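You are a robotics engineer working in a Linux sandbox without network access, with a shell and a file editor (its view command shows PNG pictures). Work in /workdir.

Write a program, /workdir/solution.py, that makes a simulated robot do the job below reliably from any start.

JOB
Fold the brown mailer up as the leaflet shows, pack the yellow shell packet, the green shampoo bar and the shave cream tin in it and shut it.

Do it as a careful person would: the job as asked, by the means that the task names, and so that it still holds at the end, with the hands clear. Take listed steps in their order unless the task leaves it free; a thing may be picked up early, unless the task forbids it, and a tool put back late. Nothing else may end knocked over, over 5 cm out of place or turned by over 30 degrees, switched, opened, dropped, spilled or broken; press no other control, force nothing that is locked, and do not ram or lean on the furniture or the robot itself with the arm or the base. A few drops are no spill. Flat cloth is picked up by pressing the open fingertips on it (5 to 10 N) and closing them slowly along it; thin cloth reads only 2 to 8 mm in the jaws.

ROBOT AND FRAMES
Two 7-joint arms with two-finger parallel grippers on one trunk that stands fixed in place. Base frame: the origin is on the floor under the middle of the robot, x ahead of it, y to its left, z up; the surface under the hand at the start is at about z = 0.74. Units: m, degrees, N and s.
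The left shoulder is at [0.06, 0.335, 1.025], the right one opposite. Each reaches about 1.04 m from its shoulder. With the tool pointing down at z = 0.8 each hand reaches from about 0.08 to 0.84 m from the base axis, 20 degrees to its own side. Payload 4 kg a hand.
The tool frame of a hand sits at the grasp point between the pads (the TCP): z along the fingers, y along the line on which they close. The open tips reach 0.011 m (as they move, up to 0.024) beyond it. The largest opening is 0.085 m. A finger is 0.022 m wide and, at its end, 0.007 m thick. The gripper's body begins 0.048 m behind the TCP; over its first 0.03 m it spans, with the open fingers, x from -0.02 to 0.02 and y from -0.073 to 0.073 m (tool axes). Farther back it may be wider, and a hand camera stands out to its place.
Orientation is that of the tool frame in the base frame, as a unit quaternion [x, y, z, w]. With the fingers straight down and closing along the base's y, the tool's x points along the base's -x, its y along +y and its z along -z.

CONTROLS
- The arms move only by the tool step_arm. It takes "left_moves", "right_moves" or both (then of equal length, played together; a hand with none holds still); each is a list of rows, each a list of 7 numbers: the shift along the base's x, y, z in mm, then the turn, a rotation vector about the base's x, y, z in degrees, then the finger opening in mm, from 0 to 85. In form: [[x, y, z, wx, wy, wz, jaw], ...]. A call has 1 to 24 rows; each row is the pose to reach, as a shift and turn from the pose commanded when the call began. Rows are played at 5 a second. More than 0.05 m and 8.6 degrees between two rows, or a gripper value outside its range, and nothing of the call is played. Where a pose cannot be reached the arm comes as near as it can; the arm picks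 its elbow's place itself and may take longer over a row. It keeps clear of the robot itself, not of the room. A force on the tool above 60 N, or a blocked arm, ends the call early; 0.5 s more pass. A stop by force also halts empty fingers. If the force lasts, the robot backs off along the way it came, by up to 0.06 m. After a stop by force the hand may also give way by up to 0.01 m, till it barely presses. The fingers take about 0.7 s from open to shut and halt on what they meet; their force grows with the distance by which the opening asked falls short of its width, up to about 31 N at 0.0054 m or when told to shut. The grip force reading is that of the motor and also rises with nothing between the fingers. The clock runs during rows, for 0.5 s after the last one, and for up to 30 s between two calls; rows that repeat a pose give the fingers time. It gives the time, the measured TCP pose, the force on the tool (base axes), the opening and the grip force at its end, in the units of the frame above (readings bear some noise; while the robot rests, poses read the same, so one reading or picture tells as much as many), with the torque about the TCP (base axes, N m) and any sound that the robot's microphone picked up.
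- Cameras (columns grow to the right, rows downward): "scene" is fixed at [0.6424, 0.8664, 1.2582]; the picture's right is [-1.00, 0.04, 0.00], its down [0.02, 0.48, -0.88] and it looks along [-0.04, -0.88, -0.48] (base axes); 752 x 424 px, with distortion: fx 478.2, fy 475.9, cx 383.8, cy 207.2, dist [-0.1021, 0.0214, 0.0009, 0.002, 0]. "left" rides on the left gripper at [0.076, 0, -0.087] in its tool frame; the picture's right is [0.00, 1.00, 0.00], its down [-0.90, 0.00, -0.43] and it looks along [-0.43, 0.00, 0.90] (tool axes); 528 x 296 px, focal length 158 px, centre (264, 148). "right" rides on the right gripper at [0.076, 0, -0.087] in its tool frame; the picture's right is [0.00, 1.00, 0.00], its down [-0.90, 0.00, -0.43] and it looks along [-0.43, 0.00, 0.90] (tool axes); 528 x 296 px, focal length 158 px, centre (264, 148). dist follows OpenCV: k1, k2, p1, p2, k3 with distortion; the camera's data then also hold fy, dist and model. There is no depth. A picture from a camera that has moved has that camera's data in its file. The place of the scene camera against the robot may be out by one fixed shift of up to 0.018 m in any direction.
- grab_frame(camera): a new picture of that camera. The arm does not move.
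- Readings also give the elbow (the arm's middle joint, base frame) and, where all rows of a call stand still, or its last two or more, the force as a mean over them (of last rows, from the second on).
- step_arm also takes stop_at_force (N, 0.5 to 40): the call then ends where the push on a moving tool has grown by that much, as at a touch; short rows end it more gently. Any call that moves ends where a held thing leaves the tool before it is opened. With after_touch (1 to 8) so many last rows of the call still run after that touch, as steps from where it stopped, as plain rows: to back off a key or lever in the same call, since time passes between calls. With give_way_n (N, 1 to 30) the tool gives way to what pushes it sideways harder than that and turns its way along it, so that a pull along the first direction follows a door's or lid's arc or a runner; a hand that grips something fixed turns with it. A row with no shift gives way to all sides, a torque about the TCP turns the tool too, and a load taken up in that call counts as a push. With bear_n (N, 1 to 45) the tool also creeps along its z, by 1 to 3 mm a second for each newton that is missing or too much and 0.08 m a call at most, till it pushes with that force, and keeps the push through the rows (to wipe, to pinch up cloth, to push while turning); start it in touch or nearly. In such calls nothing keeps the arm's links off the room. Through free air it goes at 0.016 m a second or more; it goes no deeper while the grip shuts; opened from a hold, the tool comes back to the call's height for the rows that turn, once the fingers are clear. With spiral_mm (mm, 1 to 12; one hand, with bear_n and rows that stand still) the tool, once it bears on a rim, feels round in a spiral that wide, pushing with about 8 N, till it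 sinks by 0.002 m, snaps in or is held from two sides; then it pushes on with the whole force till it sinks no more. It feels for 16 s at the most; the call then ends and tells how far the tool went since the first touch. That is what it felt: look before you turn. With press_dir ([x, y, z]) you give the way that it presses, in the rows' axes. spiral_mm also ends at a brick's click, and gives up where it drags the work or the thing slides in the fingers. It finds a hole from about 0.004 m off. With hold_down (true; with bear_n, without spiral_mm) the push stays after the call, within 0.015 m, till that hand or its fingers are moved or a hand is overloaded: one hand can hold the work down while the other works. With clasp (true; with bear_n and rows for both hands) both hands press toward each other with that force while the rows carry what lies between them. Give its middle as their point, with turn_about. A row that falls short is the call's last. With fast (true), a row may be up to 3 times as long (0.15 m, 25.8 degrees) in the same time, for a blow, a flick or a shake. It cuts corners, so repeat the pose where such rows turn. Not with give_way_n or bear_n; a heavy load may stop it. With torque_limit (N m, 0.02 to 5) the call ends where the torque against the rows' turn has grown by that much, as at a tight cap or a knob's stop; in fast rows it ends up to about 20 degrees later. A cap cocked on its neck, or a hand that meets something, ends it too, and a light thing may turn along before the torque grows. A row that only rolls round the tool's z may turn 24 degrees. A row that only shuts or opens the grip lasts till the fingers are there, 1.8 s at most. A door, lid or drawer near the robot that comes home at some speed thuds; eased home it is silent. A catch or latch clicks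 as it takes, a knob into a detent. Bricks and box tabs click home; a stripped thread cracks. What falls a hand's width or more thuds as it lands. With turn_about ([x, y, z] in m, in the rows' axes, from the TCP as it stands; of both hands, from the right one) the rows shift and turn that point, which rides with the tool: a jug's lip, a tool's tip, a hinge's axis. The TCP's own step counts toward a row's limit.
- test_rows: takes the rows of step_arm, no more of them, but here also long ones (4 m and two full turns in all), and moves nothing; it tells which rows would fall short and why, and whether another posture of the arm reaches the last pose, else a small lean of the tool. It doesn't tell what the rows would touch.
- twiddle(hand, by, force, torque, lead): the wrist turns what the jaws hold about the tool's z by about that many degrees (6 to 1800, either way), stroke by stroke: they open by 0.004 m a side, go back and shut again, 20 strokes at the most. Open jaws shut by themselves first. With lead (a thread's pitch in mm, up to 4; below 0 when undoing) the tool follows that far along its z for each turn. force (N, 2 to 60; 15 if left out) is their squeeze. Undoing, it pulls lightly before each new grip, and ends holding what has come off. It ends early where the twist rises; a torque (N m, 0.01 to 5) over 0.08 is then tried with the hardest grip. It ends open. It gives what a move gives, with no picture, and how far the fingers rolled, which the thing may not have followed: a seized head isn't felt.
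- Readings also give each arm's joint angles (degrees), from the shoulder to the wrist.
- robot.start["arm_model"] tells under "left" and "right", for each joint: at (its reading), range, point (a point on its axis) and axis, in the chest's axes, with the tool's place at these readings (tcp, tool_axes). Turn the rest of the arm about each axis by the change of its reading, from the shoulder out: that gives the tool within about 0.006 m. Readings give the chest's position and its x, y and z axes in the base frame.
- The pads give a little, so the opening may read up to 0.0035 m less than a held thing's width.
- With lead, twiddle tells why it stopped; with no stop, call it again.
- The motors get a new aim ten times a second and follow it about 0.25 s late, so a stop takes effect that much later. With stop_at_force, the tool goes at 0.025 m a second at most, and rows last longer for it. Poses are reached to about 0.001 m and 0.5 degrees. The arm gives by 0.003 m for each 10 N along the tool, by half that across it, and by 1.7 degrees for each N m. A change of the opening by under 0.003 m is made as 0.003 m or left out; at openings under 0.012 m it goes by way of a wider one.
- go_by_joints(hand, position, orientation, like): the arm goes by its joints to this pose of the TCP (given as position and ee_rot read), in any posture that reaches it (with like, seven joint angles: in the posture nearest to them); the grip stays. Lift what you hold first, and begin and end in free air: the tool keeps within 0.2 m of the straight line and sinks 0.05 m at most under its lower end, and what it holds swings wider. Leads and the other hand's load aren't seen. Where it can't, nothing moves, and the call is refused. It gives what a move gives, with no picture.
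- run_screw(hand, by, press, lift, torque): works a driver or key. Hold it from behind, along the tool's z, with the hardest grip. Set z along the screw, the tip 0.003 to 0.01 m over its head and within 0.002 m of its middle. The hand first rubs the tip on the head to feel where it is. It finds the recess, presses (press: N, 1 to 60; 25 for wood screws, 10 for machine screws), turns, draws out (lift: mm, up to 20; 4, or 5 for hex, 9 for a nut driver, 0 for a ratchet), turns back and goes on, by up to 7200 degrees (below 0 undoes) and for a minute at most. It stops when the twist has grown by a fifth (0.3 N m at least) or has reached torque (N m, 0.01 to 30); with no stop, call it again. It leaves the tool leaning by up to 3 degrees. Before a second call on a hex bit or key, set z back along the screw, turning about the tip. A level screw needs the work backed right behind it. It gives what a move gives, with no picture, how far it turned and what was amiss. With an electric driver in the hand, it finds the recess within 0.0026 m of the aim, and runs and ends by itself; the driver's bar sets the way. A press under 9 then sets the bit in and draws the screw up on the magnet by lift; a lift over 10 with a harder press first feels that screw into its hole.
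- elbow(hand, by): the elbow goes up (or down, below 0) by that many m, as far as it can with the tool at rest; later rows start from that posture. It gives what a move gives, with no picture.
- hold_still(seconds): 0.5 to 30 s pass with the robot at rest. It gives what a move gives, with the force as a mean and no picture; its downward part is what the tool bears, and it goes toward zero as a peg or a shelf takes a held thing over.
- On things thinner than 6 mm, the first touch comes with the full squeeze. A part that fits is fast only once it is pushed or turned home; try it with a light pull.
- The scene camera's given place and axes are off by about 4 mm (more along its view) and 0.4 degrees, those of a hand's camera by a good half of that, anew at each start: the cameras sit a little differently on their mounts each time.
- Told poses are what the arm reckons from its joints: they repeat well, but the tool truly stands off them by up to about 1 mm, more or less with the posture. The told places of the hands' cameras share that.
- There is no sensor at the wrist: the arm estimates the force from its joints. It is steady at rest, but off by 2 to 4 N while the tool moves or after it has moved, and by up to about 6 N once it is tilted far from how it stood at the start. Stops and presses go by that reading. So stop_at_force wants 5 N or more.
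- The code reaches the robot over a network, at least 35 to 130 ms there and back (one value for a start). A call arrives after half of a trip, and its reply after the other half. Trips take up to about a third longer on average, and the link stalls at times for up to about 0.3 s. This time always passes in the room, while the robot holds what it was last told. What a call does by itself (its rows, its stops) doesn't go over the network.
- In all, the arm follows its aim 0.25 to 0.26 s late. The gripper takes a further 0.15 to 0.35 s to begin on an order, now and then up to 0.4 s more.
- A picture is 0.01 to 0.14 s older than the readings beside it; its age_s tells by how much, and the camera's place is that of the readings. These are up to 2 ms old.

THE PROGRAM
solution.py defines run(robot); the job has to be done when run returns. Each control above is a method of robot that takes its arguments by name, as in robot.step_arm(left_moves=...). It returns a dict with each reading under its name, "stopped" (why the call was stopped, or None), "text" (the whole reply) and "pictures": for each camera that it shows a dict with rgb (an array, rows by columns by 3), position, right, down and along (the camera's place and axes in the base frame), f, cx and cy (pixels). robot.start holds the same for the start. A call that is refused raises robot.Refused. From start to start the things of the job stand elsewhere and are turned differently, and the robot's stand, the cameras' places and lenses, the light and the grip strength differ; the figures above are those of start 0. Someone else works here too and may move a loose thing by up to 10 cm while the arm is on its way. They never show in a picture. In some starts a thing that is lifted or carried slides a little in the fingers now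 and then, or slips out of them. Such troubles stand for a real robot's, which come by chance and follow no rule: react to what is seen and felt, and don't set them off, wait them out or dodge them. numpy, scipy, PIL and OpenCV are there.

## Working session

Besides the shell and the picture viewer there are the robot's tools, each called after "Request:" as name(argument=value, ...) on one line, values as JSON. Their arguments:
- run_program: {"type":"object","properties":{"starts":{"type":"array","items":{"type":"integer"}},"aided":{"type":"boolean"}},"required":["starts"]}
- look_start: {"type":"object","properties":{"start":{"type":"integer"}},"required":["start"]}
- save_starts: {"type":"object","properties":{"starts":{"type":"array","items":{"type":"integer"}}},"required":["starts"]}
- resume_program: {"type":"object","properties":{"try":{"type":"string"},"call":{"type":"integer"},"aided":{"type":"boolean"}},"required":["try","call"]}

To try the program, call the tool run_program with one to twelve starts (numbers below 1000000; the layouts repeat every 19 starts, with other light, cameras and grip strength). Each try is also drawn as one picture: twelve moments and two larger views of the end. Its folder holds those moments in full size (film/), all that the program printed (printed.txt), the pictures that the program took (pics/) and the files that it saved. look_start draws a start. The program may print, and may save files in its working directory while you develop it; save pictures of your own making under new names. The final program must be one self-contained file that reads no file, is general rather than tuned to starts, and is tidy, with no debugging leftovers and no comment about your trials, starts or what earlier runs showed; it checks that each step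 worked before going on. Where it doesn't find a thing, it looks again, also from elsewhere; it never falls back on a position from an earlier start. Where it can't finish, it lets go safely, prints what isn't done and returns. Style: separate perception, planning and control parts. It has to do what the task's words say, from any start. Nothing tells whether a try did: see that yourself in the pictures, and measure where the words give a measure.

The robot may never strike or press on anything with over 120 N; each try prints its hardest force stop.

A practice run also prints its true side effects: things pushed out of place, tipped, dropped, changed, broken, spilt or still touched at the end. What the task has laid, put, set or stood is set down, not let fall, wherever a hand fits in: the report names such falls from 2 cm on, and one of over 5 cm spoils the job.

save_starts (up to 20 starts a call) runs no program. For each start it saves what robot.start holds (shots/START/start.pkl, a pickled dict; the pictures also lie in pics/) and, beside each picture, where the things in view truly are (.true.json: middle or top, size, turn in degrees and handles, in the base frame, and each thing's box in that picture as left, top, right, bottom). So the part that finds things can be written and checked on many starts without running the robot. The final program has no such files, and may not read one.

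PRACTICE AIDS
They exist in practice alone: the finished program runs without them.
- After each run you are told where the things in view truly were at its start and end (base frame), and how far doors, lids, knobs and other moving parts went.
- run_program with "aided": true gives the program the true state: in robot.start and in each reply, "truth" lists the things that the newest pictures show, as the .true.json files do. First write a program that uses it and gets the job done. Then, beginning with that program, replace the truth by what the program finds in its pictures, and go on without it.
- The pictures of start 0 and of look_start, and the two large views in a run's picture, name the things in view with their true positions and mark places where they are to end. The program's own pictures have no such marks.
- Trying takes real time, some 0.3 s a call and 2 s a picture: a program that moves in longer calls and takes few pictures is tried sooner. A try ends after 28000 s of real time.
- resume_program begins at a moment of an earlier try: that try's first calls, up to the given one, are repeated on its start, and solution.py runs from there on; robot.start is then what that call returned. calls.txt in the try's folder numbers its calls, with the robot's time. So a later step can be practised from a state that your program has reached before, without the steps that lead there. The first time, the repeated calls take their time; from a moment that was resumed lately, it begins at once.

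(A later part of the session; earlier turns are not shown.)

```bash
cd /workdir; cat src/10_geometry.py src/30_planning.py
```

```text
"""Fold the brown mailer, pack the three goods in it and shut it.

Lengths are in mm and angles in degrees. The mailer's own frame has its origin on the table under
the middle of the floor panel, x toward the right side wall, y toward the lid and z up.

Parts: geometry and models, perception, planning, control, and the job that ties them together.
"""
from collections import namedtuple
from contextlib import suppress
from functools import partial
from itertools import accumulate
import re

import cv2
import numpy as np
from scipy.spatial.transform import Rotation

# ======================================================================================
# Geometry and models
# ======================================================================================

X, Y, Z = np.eye(3)
TABLE = 740.0
SIDE = {-1: 'left', 1: 'right'}
END = {-1: 'front', 1: 'back'}


def vec(*values):
    return np.array(values, float)


def unit(v):
    return np.asarray(v, float) / np.linalg.norm(v)


def cos_sin(angle):
    return np.cos(np.radians(angle)), np.sin(np.radians(angle))


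def heading(azimuth):
    return vec(*cos_sin(azimuth), 0)


def azimuth_of(v):
    return np.degrees(np.arctan2(v[1], v[0]))


def wrap(angle, period=360.0):
    return (angle + period / 2) % period - period / 2


def rot(axis, angle):
    x, y, z = unit(axis)
    c, s = cos_sin(angle)
    k = np.array([[0, -z, y], [z, 0, -x], [-y, x, 0]])
    return np.eye(3) + s * k + (1 - c) * k @ k


def turn_between(start, end):
    """Rotation vector in degrees that takes the axes start to the axes end."""
    return Rotation.from_matrix(end @ start.T).as_rotvec(degrees=True)


def turned(rotation_vector):
    return Rotation.from_rotvec(rotation_vector, degrees=True).as_matrix()


def rectangle(x0, x1, y0, y1):
    return [(x0, y0), (x1, y0), (x1, y1), (x0, y1)]


def round_outline(radius, corners=20):
    return [radius * vec(*cos_sin(a)) for a in np.arange(corners) * 360 / corners]


def rim_points(outline, spacing):
    """Points along a counter-clockwise outline, and the outline's direction at each."""
    points, directions = [], []
    for a, b in zip(outline, np.roll(outline, -1, 0)):
        count = max(1, round(np.linalg.norm(b - a) / spacing))
        points += [a + (b - a) * (i + 0.5) / count for i in range(count)]
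        directions += [unit(b - a)] * count
    return np.array(points), np.array(directions)


class Slab:
    """A flat piece of some thickness, which may hang on a hinge of its parent piece."""

    def __init__(self, outline, thickness, parent=None, hinge=(0, 0), axis=X):
        outline = np.array(outline, float)
        if cv2.contourArea(outline.astype(np.float32), True) < 0:
            outline = outline[::-1]
        self.outline, self.thickness = outline, thickness
        self.parent, self.hinge, self.axis = parent, vec(*hinge, thickness / 2), axis
        heights = (0, thickness)
        self.corners = np.array([(x, y, z) for z in heights for x, y in outline])
        points, directions = rim_points(outline, 5.0)
        self.samples = np.array([(x, y, z) for z in heights for x, y in points])
        self.along = np.array([(x, y, 0) for _ in heights for x, y in directions])
        self.outward = np.cross(self.along, Z)


class Body:
    """Hinged slabs at some place. Its state holds x, y, z, yaw, each hinge's angle and the level of its colour."""

    def __init__(self, slabs, colour, **state):
        self.slabs, self.colour = slabs, colour
        self.state = dict.fromkeys(['x', 'y', 'yaw', *slabs], 0.0)
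        self.state.update({'z': TABLE, 'level': 1.0, **state})

    @property
    def origin(self):
        return vec(self.state['x'], self.state['y'], self.state['z'])

    @property
    def axes(self):
        return rot(Z, self.state['yaw'])

    def copy(self, changes=()):
        return Body(self.slabs, self.colour, **{**self.state, **dict(changes)})

    def to_base(self, points):
        return np.asarray(points, float) @ self.axes.T + self.origin

    def to_own(self, points):
        return (np.asarray(points, float) - self.origin) @ self.axes

    def frames(self):
        """Each slab's axes and origin in the base frame."""
        frames = {None: (self.axes, self.origin)}
        for name, slab in self.slabs.items():
            axes, origin = frames[slab.parent]
            if self.state[name]:
                fold = rot(slab.axis, self.state[name])
                axes, origin = axes @ fold, origin + axes @ (slab.hinge - fold @ slab.hinge)
            frames[name] = (axes, origin)
        return frames

    def corners(self):
        frames = self.frames()
        return [slab.corners @ frames[name][0].T + frames[name][1] for name, slab in self.slabs.items()]


CARD = 3.0
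FLOOR_X, FLOOR_Y = 98.3, 59.0
WALL = 71.0
EAR_X = 95.0
STRIP = 7.0
CHAIN_END = 245.5
LID, LID_X = 114.6, 87.0
TUCK_X = 83.0


def mailer_panels():
    """The die-cut blank, with the hinge of each panel."""
    def mirrored(points, sx, sy=1):
        return [(sx * x, sy * y) for x, y in points]

    def symmetric(points):
        return points + mirrored(points, -1)[::-1]

    top, roll, lid_end = FLOOR_Y + WALL, FLOOR_X + WALL, FLOOR_Y + WALL + LID
    front = symmetric([(EAR_X, -FLOOR_Y), (EAR_X, -top), (10, -top), (7, 7 - top), (2, 10 - top)])
    tuck = symmetric([(TUCK_X, lid_end), (TUCK_X, 290), (77, 304), (64, 309)])
    ear = [(EAR_X, 61.5), (146, 61.5), (150, 65), (150, 112), (125, 126), (EAR_X, 127.5)]
    inner = [(roll + STRIP, -55.5), (CHAIN_END, -53), (CHAIN_END, -43), (248, -41), (248, -21), (CHAIN_END, -19)]
    inner += mirrored(inner, 1, -1)[::-1]
    wing = [(LID_X, 131), (100, 134), (120, 145), (135, 160), (150, 180), (150, 216), (LID_X, 238)]
    panels = {
        'floor': Slab(rectangle(-FLOOR_X, FLOOR_X, -FLOOR_Y, FLOOR_Y), CARD),
        'front': Slab(front, CARD, 'floor', (0, -FLOOR_Y), -X),
        'back': Slab(rectangle(-EAR_X, EAR_X, FLOOR_Y, top), CARD, 'floor', (0, FLOOR_Y), X),
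        'lid': Slab(rectangle(-LID_X, LID_X, top, lid_end), CARD, 'back', (0, top), X),
        'tuck': Slab(tuck, CARD, 'lid', (0, lid_end), X)}
    for sx, side in SIDE.items():
        def hung(outline, parent, x, sy=1):
            return Slab(mirrored(outline, sx, sy), CARD, parent, (sx * x, 0), -sx * Y)
        for sy, end in END.items():
            panels[f'{side} {end} ear'] = hung(ear, end, EAR_X, sy)
        panels[f'{side} wall'] = hung(rectangle(FLOOR_X, roll, -60, 60), 'floor', FLOOR_X)
        panels[f'{side} strip'] = hung(rectangle(roll, roll + STRIP, -56, 56), f'{side} wall', roll)
        panels[f'{side} inner wall'] = hung(inner, f'{side} strip', roll + STRIP)
        panels[f'{side} wing'] = hung(wing, 'lid', LID_X)
    return panels


Good = namedtuple('Good', 'name colour outline width height round')
GOODS = (Good('yellow shell packet', 'yellow', rectangle(-50, 50, -26, 26), 52, 17, False),
         Good('green shampoo bar', 'green', rectangle(-37.5, 37.5, -22.5, 22.5), 45, 16, False),
         Good('shave cream tin', 'white', round_outline(27), 54, 16, True))
BOARD = Slab(rectangle(-70, 70, -125, 125), 8.0)

PAD_HALF, PAD, FINGER = 11.0, 7.0, 14.5


def tip_beyond_tcp(jaw):
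    """How far the fingertips stand beyond the TCP; they swing on 57.5 mm links."""
    return np.sqrt(57.5 ** 2 - (jaw / 2 - 5.7) ** 2) - 33.0



# ======================================================================================
# Planning: fingertip paths in the mailer's frame. sx is -1 for its left side and 1 for its
# right, sy is -1 for its front and 1 for its back.
# ======================================================================================

# point is the place of the middle between the fingertips, shifted by offset along the tool's axes.
Pose = namedtuple('Pose', 'point axes jaw offset', defaults=(vec(0, 0, 0),))
# Poses that are passed in one go, with so many mm and degrees to a row.
Stroke = namedtuple('Stroke', 'poses speed turn', defaults=(40, 8))

HALF = CARD / 2
RIM = 74.0
ABOVE_RIM = 105.0
SHOULDER = vec(60, 335)
ARM_POSTURE = [0, 30, -30, 85, 20, 70, -30]


def at(x, y, z, axes, jaw=0):
    return Pose(vec(x, y, z), axes, jaw)


def shifted(pose, x, y, z):
    return pose._replace(point=pose.point + vec(x, y, z))


def outward(sx):
    return 90 - 90 * sx


def tool_axes(fingers, camera):
    return np.column_stack([camera, np.cross(fingers, camera), fingers])


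def down(camera, lean=0, toward=0):
    """Fingers down with the camera at one azimuth, the wrist then leaned toward another."""
    return rot(heading(toward + 90), lean) @ tool_axes(-Z, heading(camera))


def slanted(camera, *wrist):
    """As down, with the wrist in a given direction from the fingertips."""
    return down(camera, np.degrees(np.arccos(unit(wrist)[2])), azimuth_of(wrist))


def standoff(axes, normal, fingers=(-1, 1)):
    """How far the ends of the shut fingers stand out from their middle against a face's normal."""
    corners = [(x, finger * y, z) for x in (-PAD_HALF, PAD_HALF) for finger in fingers
               for y, z in ((0, 0), (PAD, 0), (FINGER, -6.5))]
    return (-(corners @ axes.T) @ normal).max()


def against(point, normal, axes, gap=0.0):
    """Shut fingers on the face of a panel whose middle plane passes the point."""
    return Pose(point + normal * (HALF + gap + standoff(axes, normal)), axes, 0)


def finger_against(point, normal, axes, finger, jaw, gap=0.0):
    """One finger of an open hand on the face of a panel; finger is its sign along the tool's y."""
    tip = point + normal * (HALF + gap + standoff(axes, normal, [finger]))
    return Pose(tip, axes, jaw, Y * finger * jaw / 2)


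def finger_toward(axes, direction):
    return 1 if axes[:, 1] @ direction > 0 else -1


def end_wall(sy, angle, radius, x):
    """A point of the front or back wall at a fold angle, and the normal of its outer face."""
    c, s = cos_sin(angle)
    return vec(x, sy * (FLOOR_Y + radius * c), HALF + radius * s), vec(0, sy * s, -c)


def side_wall(sx, angle, radius, y=0):
    c, s = cos_sin(angle)
    return vec(sx * (FLOOR_X + radius * c), y, HALF + radius * s), vec(sx * s, 0, -c)


def lid_plane(angle):
    """The lid's hinge, the direction along the lid and its inner normal, at a fold angle."""
    c, s = cos_sin(angle)
    return vec(0, 60, 72.5), vec(0, -s, c), vec(0, -c, -s)


def tuck_flap(lid, tuck, radius, x):
    hinge, along, _ = lid_plane(lid)
    _, flap, inner = lid_plane(lid + tuck)
    return hinge + along * LID + flap * radius + X * x, -inner


def lookout(index):
    """Poses in the base frame from which the two cameras survey the table."""
    x, y, z, azimuth = ((500, 0, 200, 0), (600, -100, 260, 0), (450, 0, 280, 60))[index]
    return {'left': at(x, y + 250, z, down(azimuth), 85), 'right': at(x - 30, y - 170, z, down(azimuth), 85)}


def beside(sx, azimuth, jaw=14, distance=240):
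    """A hand upright and clear of the mailer, on its own side."""
    return at(sx * distance, -30, 130, down(azimuth), jaw)


def floor_hold(sx):
    """The way down between the walls to the floor, with the wrist leaning away from the other arm."""
    on_floor = at(46 * sx, -4, 12, down(outward(sx), 8, outward(sx)), 14)
    return [shifted(on_floor, 100 * sx, -26, 100), shifted(on_floor, 10 * sx, -20, 85),
            shifted(on_floor, 7 * sx, -4, 55), on_floor]


def rim_hold(sx):
    on_rim = at(102 * sx, -18, 82, down(outward(sx), 25, outward(sx)), 60)
    return [shifted(on_rim, 100 * sx, -2, 45), shifted(on_rim, 15 * sx, 0, 22), on_rim]


def clearance(mailer, board):
    """The least distance between the board and those parts of the mailer that are near the table."""
    frames = mailer.frames()
    points = np.vstack([slab.samples @ frames[name][0].T + frames[name][1] for name, slab in mailer.slabs.items()])
    beyond = np.abs(board.to_own(points[points[:, 2] < TABLE + 60])[:, :2]) - BOARD.outline.max(0)
    return (np.linalg.norm(np.maximum(beyond, 0), axis=1) + np.minimum(beyond.max(1), 0)).min()


def work_place(mailer, board, table_edge):
    """Square to the robot, where both hands reach the flaps still to be folded and have room beside the board.

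    While the lid lies flat, the blank stays near the table's edge, clear of what stands behind it.
    """
    ys = np.arange(160, 400, 5)
    xs, room, yaw, shape = np.interp(ys, (160, 230, 300), (500, 474, 445)), 40, mailer.state['yaw'], mailer
    if mailer.state['back'] < 70:
        xs = np.minimum(xs - 12, max(table_edge + 240, 444))
        room, yaw, shape = 16, -90, mailer.copy(dict.fromkeys(mailer.slabs, 0.0))
    elif min(mailer.state['left wall'], mailer.state['right wall']) > 70:
        xs = np.full(len(ys), 450)
    places = [vec(max(x, table_edge + 100), y, yaw) for x, y in zip(xs, ys)]
    return next((place for place in places if clearance(shape.copy(zip(PLACE, place)), board) > room), places[-1])


def slide_grips(places, table_edge):
    """A spot for each hand on flat panels, far apart, on the table and within reach at all places."""
    spots = [(133, 0), (205, 0), (120, 95), (50, 95)]
    if places[0].state['front'] < 10:
        spots += [(120, -92), (50, -95)]
    spots = [vec(sx * x, y, 0) for sx in SIDE for x, y in spots] + [vec(x, 190, 0) for x in (-50, 50)]

    def usable(sx):
        tracks = [np.array([place.to_base(spot) for place in places]) for spot in spots]
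        reaches = [np.linalg.norm(track[:, :2] - SHOULDER * (1, -sx), axis=1) for track in tracks]
        return [(spot, track) for spot, track, reach in zip(spots, tracks, reaches)
                if track[:, 0].min() > table_edge + 50 and 290 < reach.min() and reach.max() < 700]

    def worth(left, right, gap):
        return min(np.linalg.norm(left - right), 260) + 0.3 * min(gap, 260) - 0.3 * np.linalg.norm(left + right)
    pairs = [(left, right, (left_track - right_track)[:, 1].min())
             for left, left_track in usable(-1) for right, right_track in usable(1)]
    pairs = [pair for pair in pairs if pair[2] > 160]
    return dict(zip(SIDE.values(), max(pairs, key=lambda pair: worth(*pair)))) if pairs else None


def slide_route(mailer, goal, board):
    """Places (x, y, yaw) through which the mailer slides to the goal without sweeping the board."""
    start = vec(*(mailer.state[name] for name in PLACE))
    change = vec(*(goal - start)[:2], wrap(goal[2] - start[2]))

    def route(bulge):
        return [start + change * t + Y * bulge * np.sin(np.pi * t) ** 0.5 for t in np.linspace(0, 1, 9)[1:-1]]

    def room(bulge):
        return min(clearance(mailer.copy(zip(PLACE, place)), board) for place in route(bulge))
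    bulge = next((bulge for bulge in range(0, 100, 10) if room(bulge) > 18), 100)
    return [mailer.copy(zip(PLACE, place)) for place in route(bulge) + [start + change]]


def slide_stretch(mailer, goal, board, table_edge):
    """The longest first part of the way to the goal that one pair of grips can do, and these grips."""
    places = slide_route(mailer, goal, board)
    for count in range(len(places), 0, -1):
        grips = slide_grips([mailer] + places[:count], table_edge)
        if grips:
            return places[:count], grips
    return None, None


def pry(edge, azimuth, side, radius, jaw, overlap, roll, advance=0, last_roll=0):
    """Gets a fingertip under the edge of a flap that lies flat on the table.

    One fingertip is pressed against the edge and lifts it by friction as the hand rolls over the
    other, which lies toward side. A small turn puts that other one into the gap, and the hand
    leans back over it. Returns the pose over the edge and the strokes from there.
    """
    normal, edge, span = heading(azimuth), vec(*edge, 0), jaw + PAD
    upright, swing = down(azimuth + 180), np.degrees(2.6 / span)
    lifter = vec(PAD_HALF, -finger_toward(upright, side) * span / 2, 0)
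    wedge = vec(PAD_HALF, -lifter[1], -span * np.tan(np.radians(roll)))
    corners = np.array([(x, y, 0) for x in (-PAD_HALF, PAD_HALF) for y in (-jaw / 2 - PAD, jaw / 2 + PAD)])

    def axes(yaw, rolled, lean):
        return (rot(np.cross(Z, normal), lean) @ rot(np.cross(Z, side), rolled)
                @ rot(np.cross(side, normal), yaw) @ upright)

    def skimming(tool, offset):
        return -((corners - offset) @ tool.T)[:, 2].min()

    def lifted(depth, z):
        return edge - normal * (depth + radius - np.sqrt(radius ** 2 - z ** 2)) + Z * z
    level = axes(swing, 0, 0)
    push = [Pose(edge + normal * gap, level, jaw, lifter) for gap in (4, -overlap)]
    lift = []
    for t in np.linspace(0, 1, 7):
        tool = axes(swing, roll * t, 5 * t * t)
        lift.append(Pose(lifted(overlap + advance * t, skimming(tool, lifter)), tool, jaw, lifter))
    tool = axes(0, roll, 5)
    gap = lift[-1].point + tool @ (wedge - lifter)
    swap = [lift[-1]._replace(axes=tool), Pose(gap - normal * advance / 4, axes(-swing, roll, 7), jaw, wedge)]
    lean = []
    for t in np.linspace(0, 1, 7)[1:]:
        tool = axes(-1.5 * swing, roll + (last_roll - roll) * t, 7 + 28 * t)
        z = max(gap[2], 0.5 + skimming(tool, wedge))
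        lean.append(Pose(lifted(overlap * (1 - t / 2) + 1.25 * advance, z) + side * span, tool, jaw, wedge))
    ready = Pose(edge + normal * 6 + Z * 5, level, jaw, lifter)
    return ready, [Stroke(push, 4), Stroke(lift, 3, 1.5), Stroke(swap, 40, 2), Stroke(lean, 40, 4)]


def before_front(lean):
    """The right hand leaning toward the robot, and aside to keep its wrist off the left shoulder."""
    return rot(X, lean) @ down(90, 14, 0)


def raise_front(overlap):
    """From flat to 60 degrees."""
    ready, strokes = pry((22, -FLOOR_Y - WALL), 270, X, WALL, 30, overlap, 12, last_roll=12)
    under, axes = strokes[-1].poses[-1], before_front(38)
    poses = [Pose(under.point + vec(0, 3, 6), axes, 0, vec(PAD_HALF, 0, under.offset[2] - 3))]
    for angle in (30, 40, 52):
        point, normal = end_wall(-1, angle, WALL, 50)
        poses.append(Pose(point + normal * HALF, axes, 0, vec(PAD_HALF, 0, -13)))
    return ready, strokes + [Stroke(poses + [push_front(60)])]


def push_front(angle):
    return against(*end_wall(-1, angle, 60, 35), before_front(max(30, 44 - angle / 10)))


def carry_back(angle, lean=70):
    """The back wall and lid at an angle, with the tuck flap's left edge lying on the fingers."""
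    point, normal = end_wall(1, angle, 207, -TUCK_X)
    c, s = cos_sin(angle)
    thickness = FINGER * s + PAD_HALF * abs(c) / cos_sin(lean)[1]
    return Pose(point + normal * (HALF + thickness), down(0, lean, 180), 0, -22 * Z)


def raise_back(overlap):
    """From flat to 50 degrees."""
    ready, strokes = pry((-TUCK_X, 283), 180, -Y, 1e4, 20, overlap, 13, advance=4)
    return ready, strokes + [Stroke([carry_back(12, 50), carry_back(22, 60), carry_back(35, 68), carry_back(50)], 40, 5)]


def push_end(sy, angle, x=None, radius=60):
    """The left hand on the outside of the front or back wall."""
    if sy > 0:
        axes, middle = slanted(0, -0.35, 0.42, 0.84), 0
    else:
        axes, middle = slanted(0, -0.5, np.interp(angle, (90, 140), (0.05, -0.2)), 0.84), -20
    return against(*end_wall(sy, angle, radius, middle if x is None else x), axes)


def from_side(sx, lean, back=0, twist=0):
    """The wrist leaning out to one side and by some degrees back, the camera on top but twisted toward the lid."""
    return down(outward(-sx) + sx * (back - twist), lean, outward(sx) + sx * back)


def ear_lookout(sx):
    """The way to a low view of the ears. The wrist leans away from the robot first, so that it stays bent."""
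    return [at(225 * sx, -15, 100, slanted(90 + 50 * sx, 0.3 * sx, 0.3, 0.9)),
            at(200 * sx, 0, 70, slanted(90 + 70 * sx, 0.6 * sx, 0.25, 0.75)),
            at(190 * sx, 0, 45, from_side(sx, 45, 0, 15))]


def push_ear(sx, sy, angle, gap=0):
    """A hand that reaches in low from the side, on the outer face of an ear."""
    c, s = cos_sin(angle)
    back = sy * np.interp(angle, (0, 130, 160), (12, 0, -6))
    axes = from_side(sx, 60, back) if sy > 0 else from_side(sx, np.interp(angle, (-40, 90), (46, 55)), back, 42)
    return against(vec(sx * (EAR_X + 29 * c), sy * (60 - 29 * s), 16), vec(sx * s, sy * c, 0), axes, gap)


def fold_ear(sx, sy, angle):
    """The way round or over an ear that stands at an angle, the stroke that folds it and the way out."""
    start = int(np.clip(angle + 9, -40, 60))
    ready, clear = push_ear(sx, sy, start, 22 if sy > 0 else 32), push_ear(sx, sy, 80, 6)
    if sy > 0:
        way_in = [at(185 * sx, 90, 38, from_side(sx, 55, 4, 10)),
                  shifted(ready, 56 * sx, 20, 15)._replace(axes=from_side(sx, 58, 6)), shifted(ready, 20 * sx, 14, 4)]
    else:
        way_in = [at(170 * sx, -40, 85, from_side(sx, 45, 5, 35)),
                  shifted(ready, 14 * sx, 0, 70)._replace(axes=from_side(sx, 45, -3, 42)), shifted(ready, 4 * sx, 0, 25)]
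    stroke = [push_ear(sx, sy, step) for step in (*range(start, 130, 20), 135, 150, 160)]
    away = shifted(clear, 65 * sx, 0, 15)._replace(axes=from_side(sx, 55, 4 * sy, 25))
    return way_in + [ready], stroke, [push_ear(sx, sy, step) for step in (140, 120, 100)] + [clear, away]


def right_end(sx, sy):
    """Reaches round the end of the front or back wall and nudges it upright."""
    axes = from_side(sx, 60, 10) if sy > 0 else from_side(sx, 46, -6, 42)
    ready, upright = (against(*end_wall(sy, angle, 36, 76 * sx), axes) for angle in (68, 96))
    away = shifted(ready, 85 * sx, -10 * sy, 12)._replace(axes=from_side(sx, 50, 4 * sy, 25))
    return [away, shifted(ready, 40 * sx, 0, 5), ready] + [upright] * 4 + [ready, shifted(ready, 40 * sx, 0, 5), away]


def push_side(sx, angle, radius):
    return against(*side_wall(sx, angle, radius), from_side(sx, 45))


def raise_side(sx, overlap):
    """From flat to 55 degrees."""
    length = CHAIN_END - FLOOR_X
    ready, strokes = pry((sx * CHAIN_END, -11), outward(sx), Y, length, 15, overlap, 17, advance=2)
    poses = []
    for angle, depth in ((12, 12), (20, 16), (32, 18), (45, 20)):
        point, normal = side_wall(sx, angle, length)
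        poses.append(Pose(point + normal * HALF, from_side(sx, 45), 0, vec(PAD_HALF, 0, -depth)))
    return ready, strokes + [Stroke(poses + [push_side(sx, 55, 120)], 40, 5)]


ROLL_Y = -8
WALL_FACE = FLOOR_X + 2.5


def astride(sx, lean=0):
    """Jaws across a side wall, with the camera tipped away from the lid."""
    return rot(X, 18) @ down(90, lean, outward(sx))


def rolling(sx, angle, radius, lean, jaw=None):
    """One finger on the inner wall as it is rolled over by an angle, the other outside the upright side wall."""
    (c, s), (strip_c, strip_s) = cos_sin(angle), cos_sin(min(angle, 90))
    point = vec(sx * (FLOOR_X - STRIP * strip_s - radius * s), ROLL_Y, HALF + WALL + STRIP * strip_c + radius * c)
    axes, normal = astride(sx, lean), vec(sx * c, 0, s)
    finger = finger_toward(axes, -sx * X)
    if jaw is None:
        jaw = (WALL_FACE - sx * finger_against(point, normal, axes, finger, 0).point[0]) / cos_sin(lean)[0]
    return finger_against(point, normal, axes, finger, jaw)


def roll_over(sx):
    """From the hand behind the upright side wall to the inner wall just past level."""
    climb_up = [against(*side_wall(sx, 90, 90, ROLL_Y), from_side(sx, 40)),
                against(*side_wall(sx, 90, 95, ROLL_Y), astride(sx, 35))]
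    over = ((0, 16, 35, 15), (25, 16, 35, 22), (50, 15, 30, 29), (75, 15, 25, 31), (95, 15, 20), (110, 16, 15))
    return [Stroke(climb_up), Stroke([rolling(sx, *step) for step in over], 6)]


def retake_roll(sx, wall):
    """The way onto a rolled side wall that has sprung out to an angle, and the stroke that rights it."""
    grip, hinge = rolling(sx, 122, 22, 10), vec(sx * FLOOR_X, 0, HALF)

    def tipped(angle, back=0):
        turn = rot(sx * Y, 90 - angle)
        return grip._replace(point=hinge + turn @ (grip.point + vec(sx * min(back, 6), 0, back) - hinge),
                             axes=turn @ grip.axes)
    return [tipped(wall, 70), tipped(wall, 25)], Stroke([tipped(angle) for angle in np.linspace(wall, 90, 5)], 8)


def roll_down(sx):
    return Stroke([rolling(sx, *step) for step in ((122, 22, 10), (132, 32, 5), (142, 45, 0), (152, 54, 0))], 6)


def pinch_wall(sx, z, jaw, span=None):
    """Jaws on both faces of a side wall, placed as if the outer one touched at the opening span."""
    return at(sx * (WALL_FACE - (span or jaw) / 2), ROLL_Y, z, astride(sx), jaw)


def lock_tabs(sx):
    """Pinches the double wall low down, so that the tabs slide along the floor, and draws them into their slots."""
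    return [Stroke([pinch_wall(sx, 14, 36), pinch_wall(sx, 10, 30)], 4),
            Stroke([pinch_wall(sx, 10, 24)] + [pinch_wall(sx, 11, 20)] * 2, 4),
            Stroke([pinch_wall(sx, 11, 14, 16)] * 3, 4),
            Stroke([pinch_wall(sx, 12, 0, 12)] * 5, 4),
            Stroke([pinch_wall(sx, 5, 0, 11)] * 3, 2),
            Stroke([pinch_wall(sx, 10, 24, 10)] * 4, 4)]


def over_strip(sx):
    """The way up out of the pinch, to shut fingers just over the top of the side wall."""
    ready = at(93 * sx, -3, 86, astride(sx))
    return [at(95 * sx, -12, 88, astride(sx), 24)] + [shifted(ready, 0, -6, 4)] * 2 + [ready]


def grasp_azimuth(good, body, mailer):
    """The camera's azimuth with the jaws across a good's width, well inside the wrist's range."""
    return 180 if good.round else (body.state['yaw'] - mailer.state['yaw'] - 30) % 180 + 30


def grip_tuck(lid, angle, reach, jaw):
    """The left hand level beside the lid, its jaws across the tuck flap."""
    return Pose(tuck_flap(lid, angle, 35, -reach)[0], rot(X, lid + angle) @ tool_axes(X, -Z), jaw)


def fold_wing(sx, lid):
    """The front finger swings the wing round, then both pinch it against the lid.

    Returns the pose to start from, the strokes up to the pinch and the way out.
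    """
    axes, jaw = down(outward(sx), 65, outward(sx)), 46
    hinge, along, inner = lid_plane(lid)
    root, front = hinge + along * 48 + X * sx * LID_X, finger_toward(axes, -Y)

    def swung(angle, gap=0):
        c, s = cos_sin(angle)
        return finger_against(root + 38 * (X * sx * c + inner * s), X * sx * s - inner * c, axes, front, jaw, gap)

    def pinched(depth, opening, slack=0):
        return Pose(root - X * sx * depth - inner * (HALF + slack), axes, opening, -Y * front * opening / 2)
    strokes = [Stroke([swung(angle) for angle in range(0, 91, 15)], 8),
               Stroke([pinched(15, jaw, 7), pinched(30, jaw - 4, 3)], 8),
               Stroke([pinched(32, opening) for opening in (32, 22, 16, 12, 12)])]
    way_out = [pinched(32, 20), pinched(30, 40, 3)] + [pinched(depth, jaw, 7) for depth in (30, 10, -15, -80)]
    return swung(0, 15), strokes, Stroke(way_out, 15)


def shut_lid(lid, tuck):
    """One fingertip on the lid and one on the tuck flap steer the flap in behind the front wall.

    Returns the pose to start from and the strokes from there.
    """
    x, axes = 10, down(0, 12, 0)

    def on_tuck(lid_angle, tuck_angle, radius, gap=0, jaw=62):
        point, normal = tuck_flap(lid_angle, tuck_angle, radius, x)
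        return Pose(point + normal * (HALF + gap) + Y * jaw / 2, axes, jaw, X * PAD_HALF)

    def on_both(lid_angle, tuck_angle, setback, radius, gap=0):
        hinge, along, inner = lid_plane(lid_angle)
        rear = hinge + along * (LID - setback) - inner * HALF + X * x
        point, normal = tuck_flap(lid_angle, tuck_angle, radius, x)
        front = point + normal * (HALF + gap)
        span = rear - front
        return Pose((rear + front) / 2, rot(X, azimuth_of(span[1:])) @ axes, np.linalg.norm(span), X * PAD_HALF)
    return on_tuck(lid, tuck, 33, 15), [
        Stroke([on_tuck(lid, tuck, 33), on_tuck(0, 85, 35), on_tuck(6, 102, 36)], 8),
        Stroke([on_both(12, 102, 14, 36), on_both(22, 104, 20, 37)], 8),
        Stroke([on_both(35, 108, 26, 38), on_both(48, 113, 30, 38)], 8),
        Stroke([on_both(56, 113, 30, 38), on_both(64, 112, 30, 36)], 5),
        Stroke([on_both(70, 107, 30, 32), on_both(74, 100, 28, 28, 8)], 5),
        Stroke([on_both(82, 95, 25, 18, 20), on_both(88, 90, 22, 8, 30)], 5)]
```

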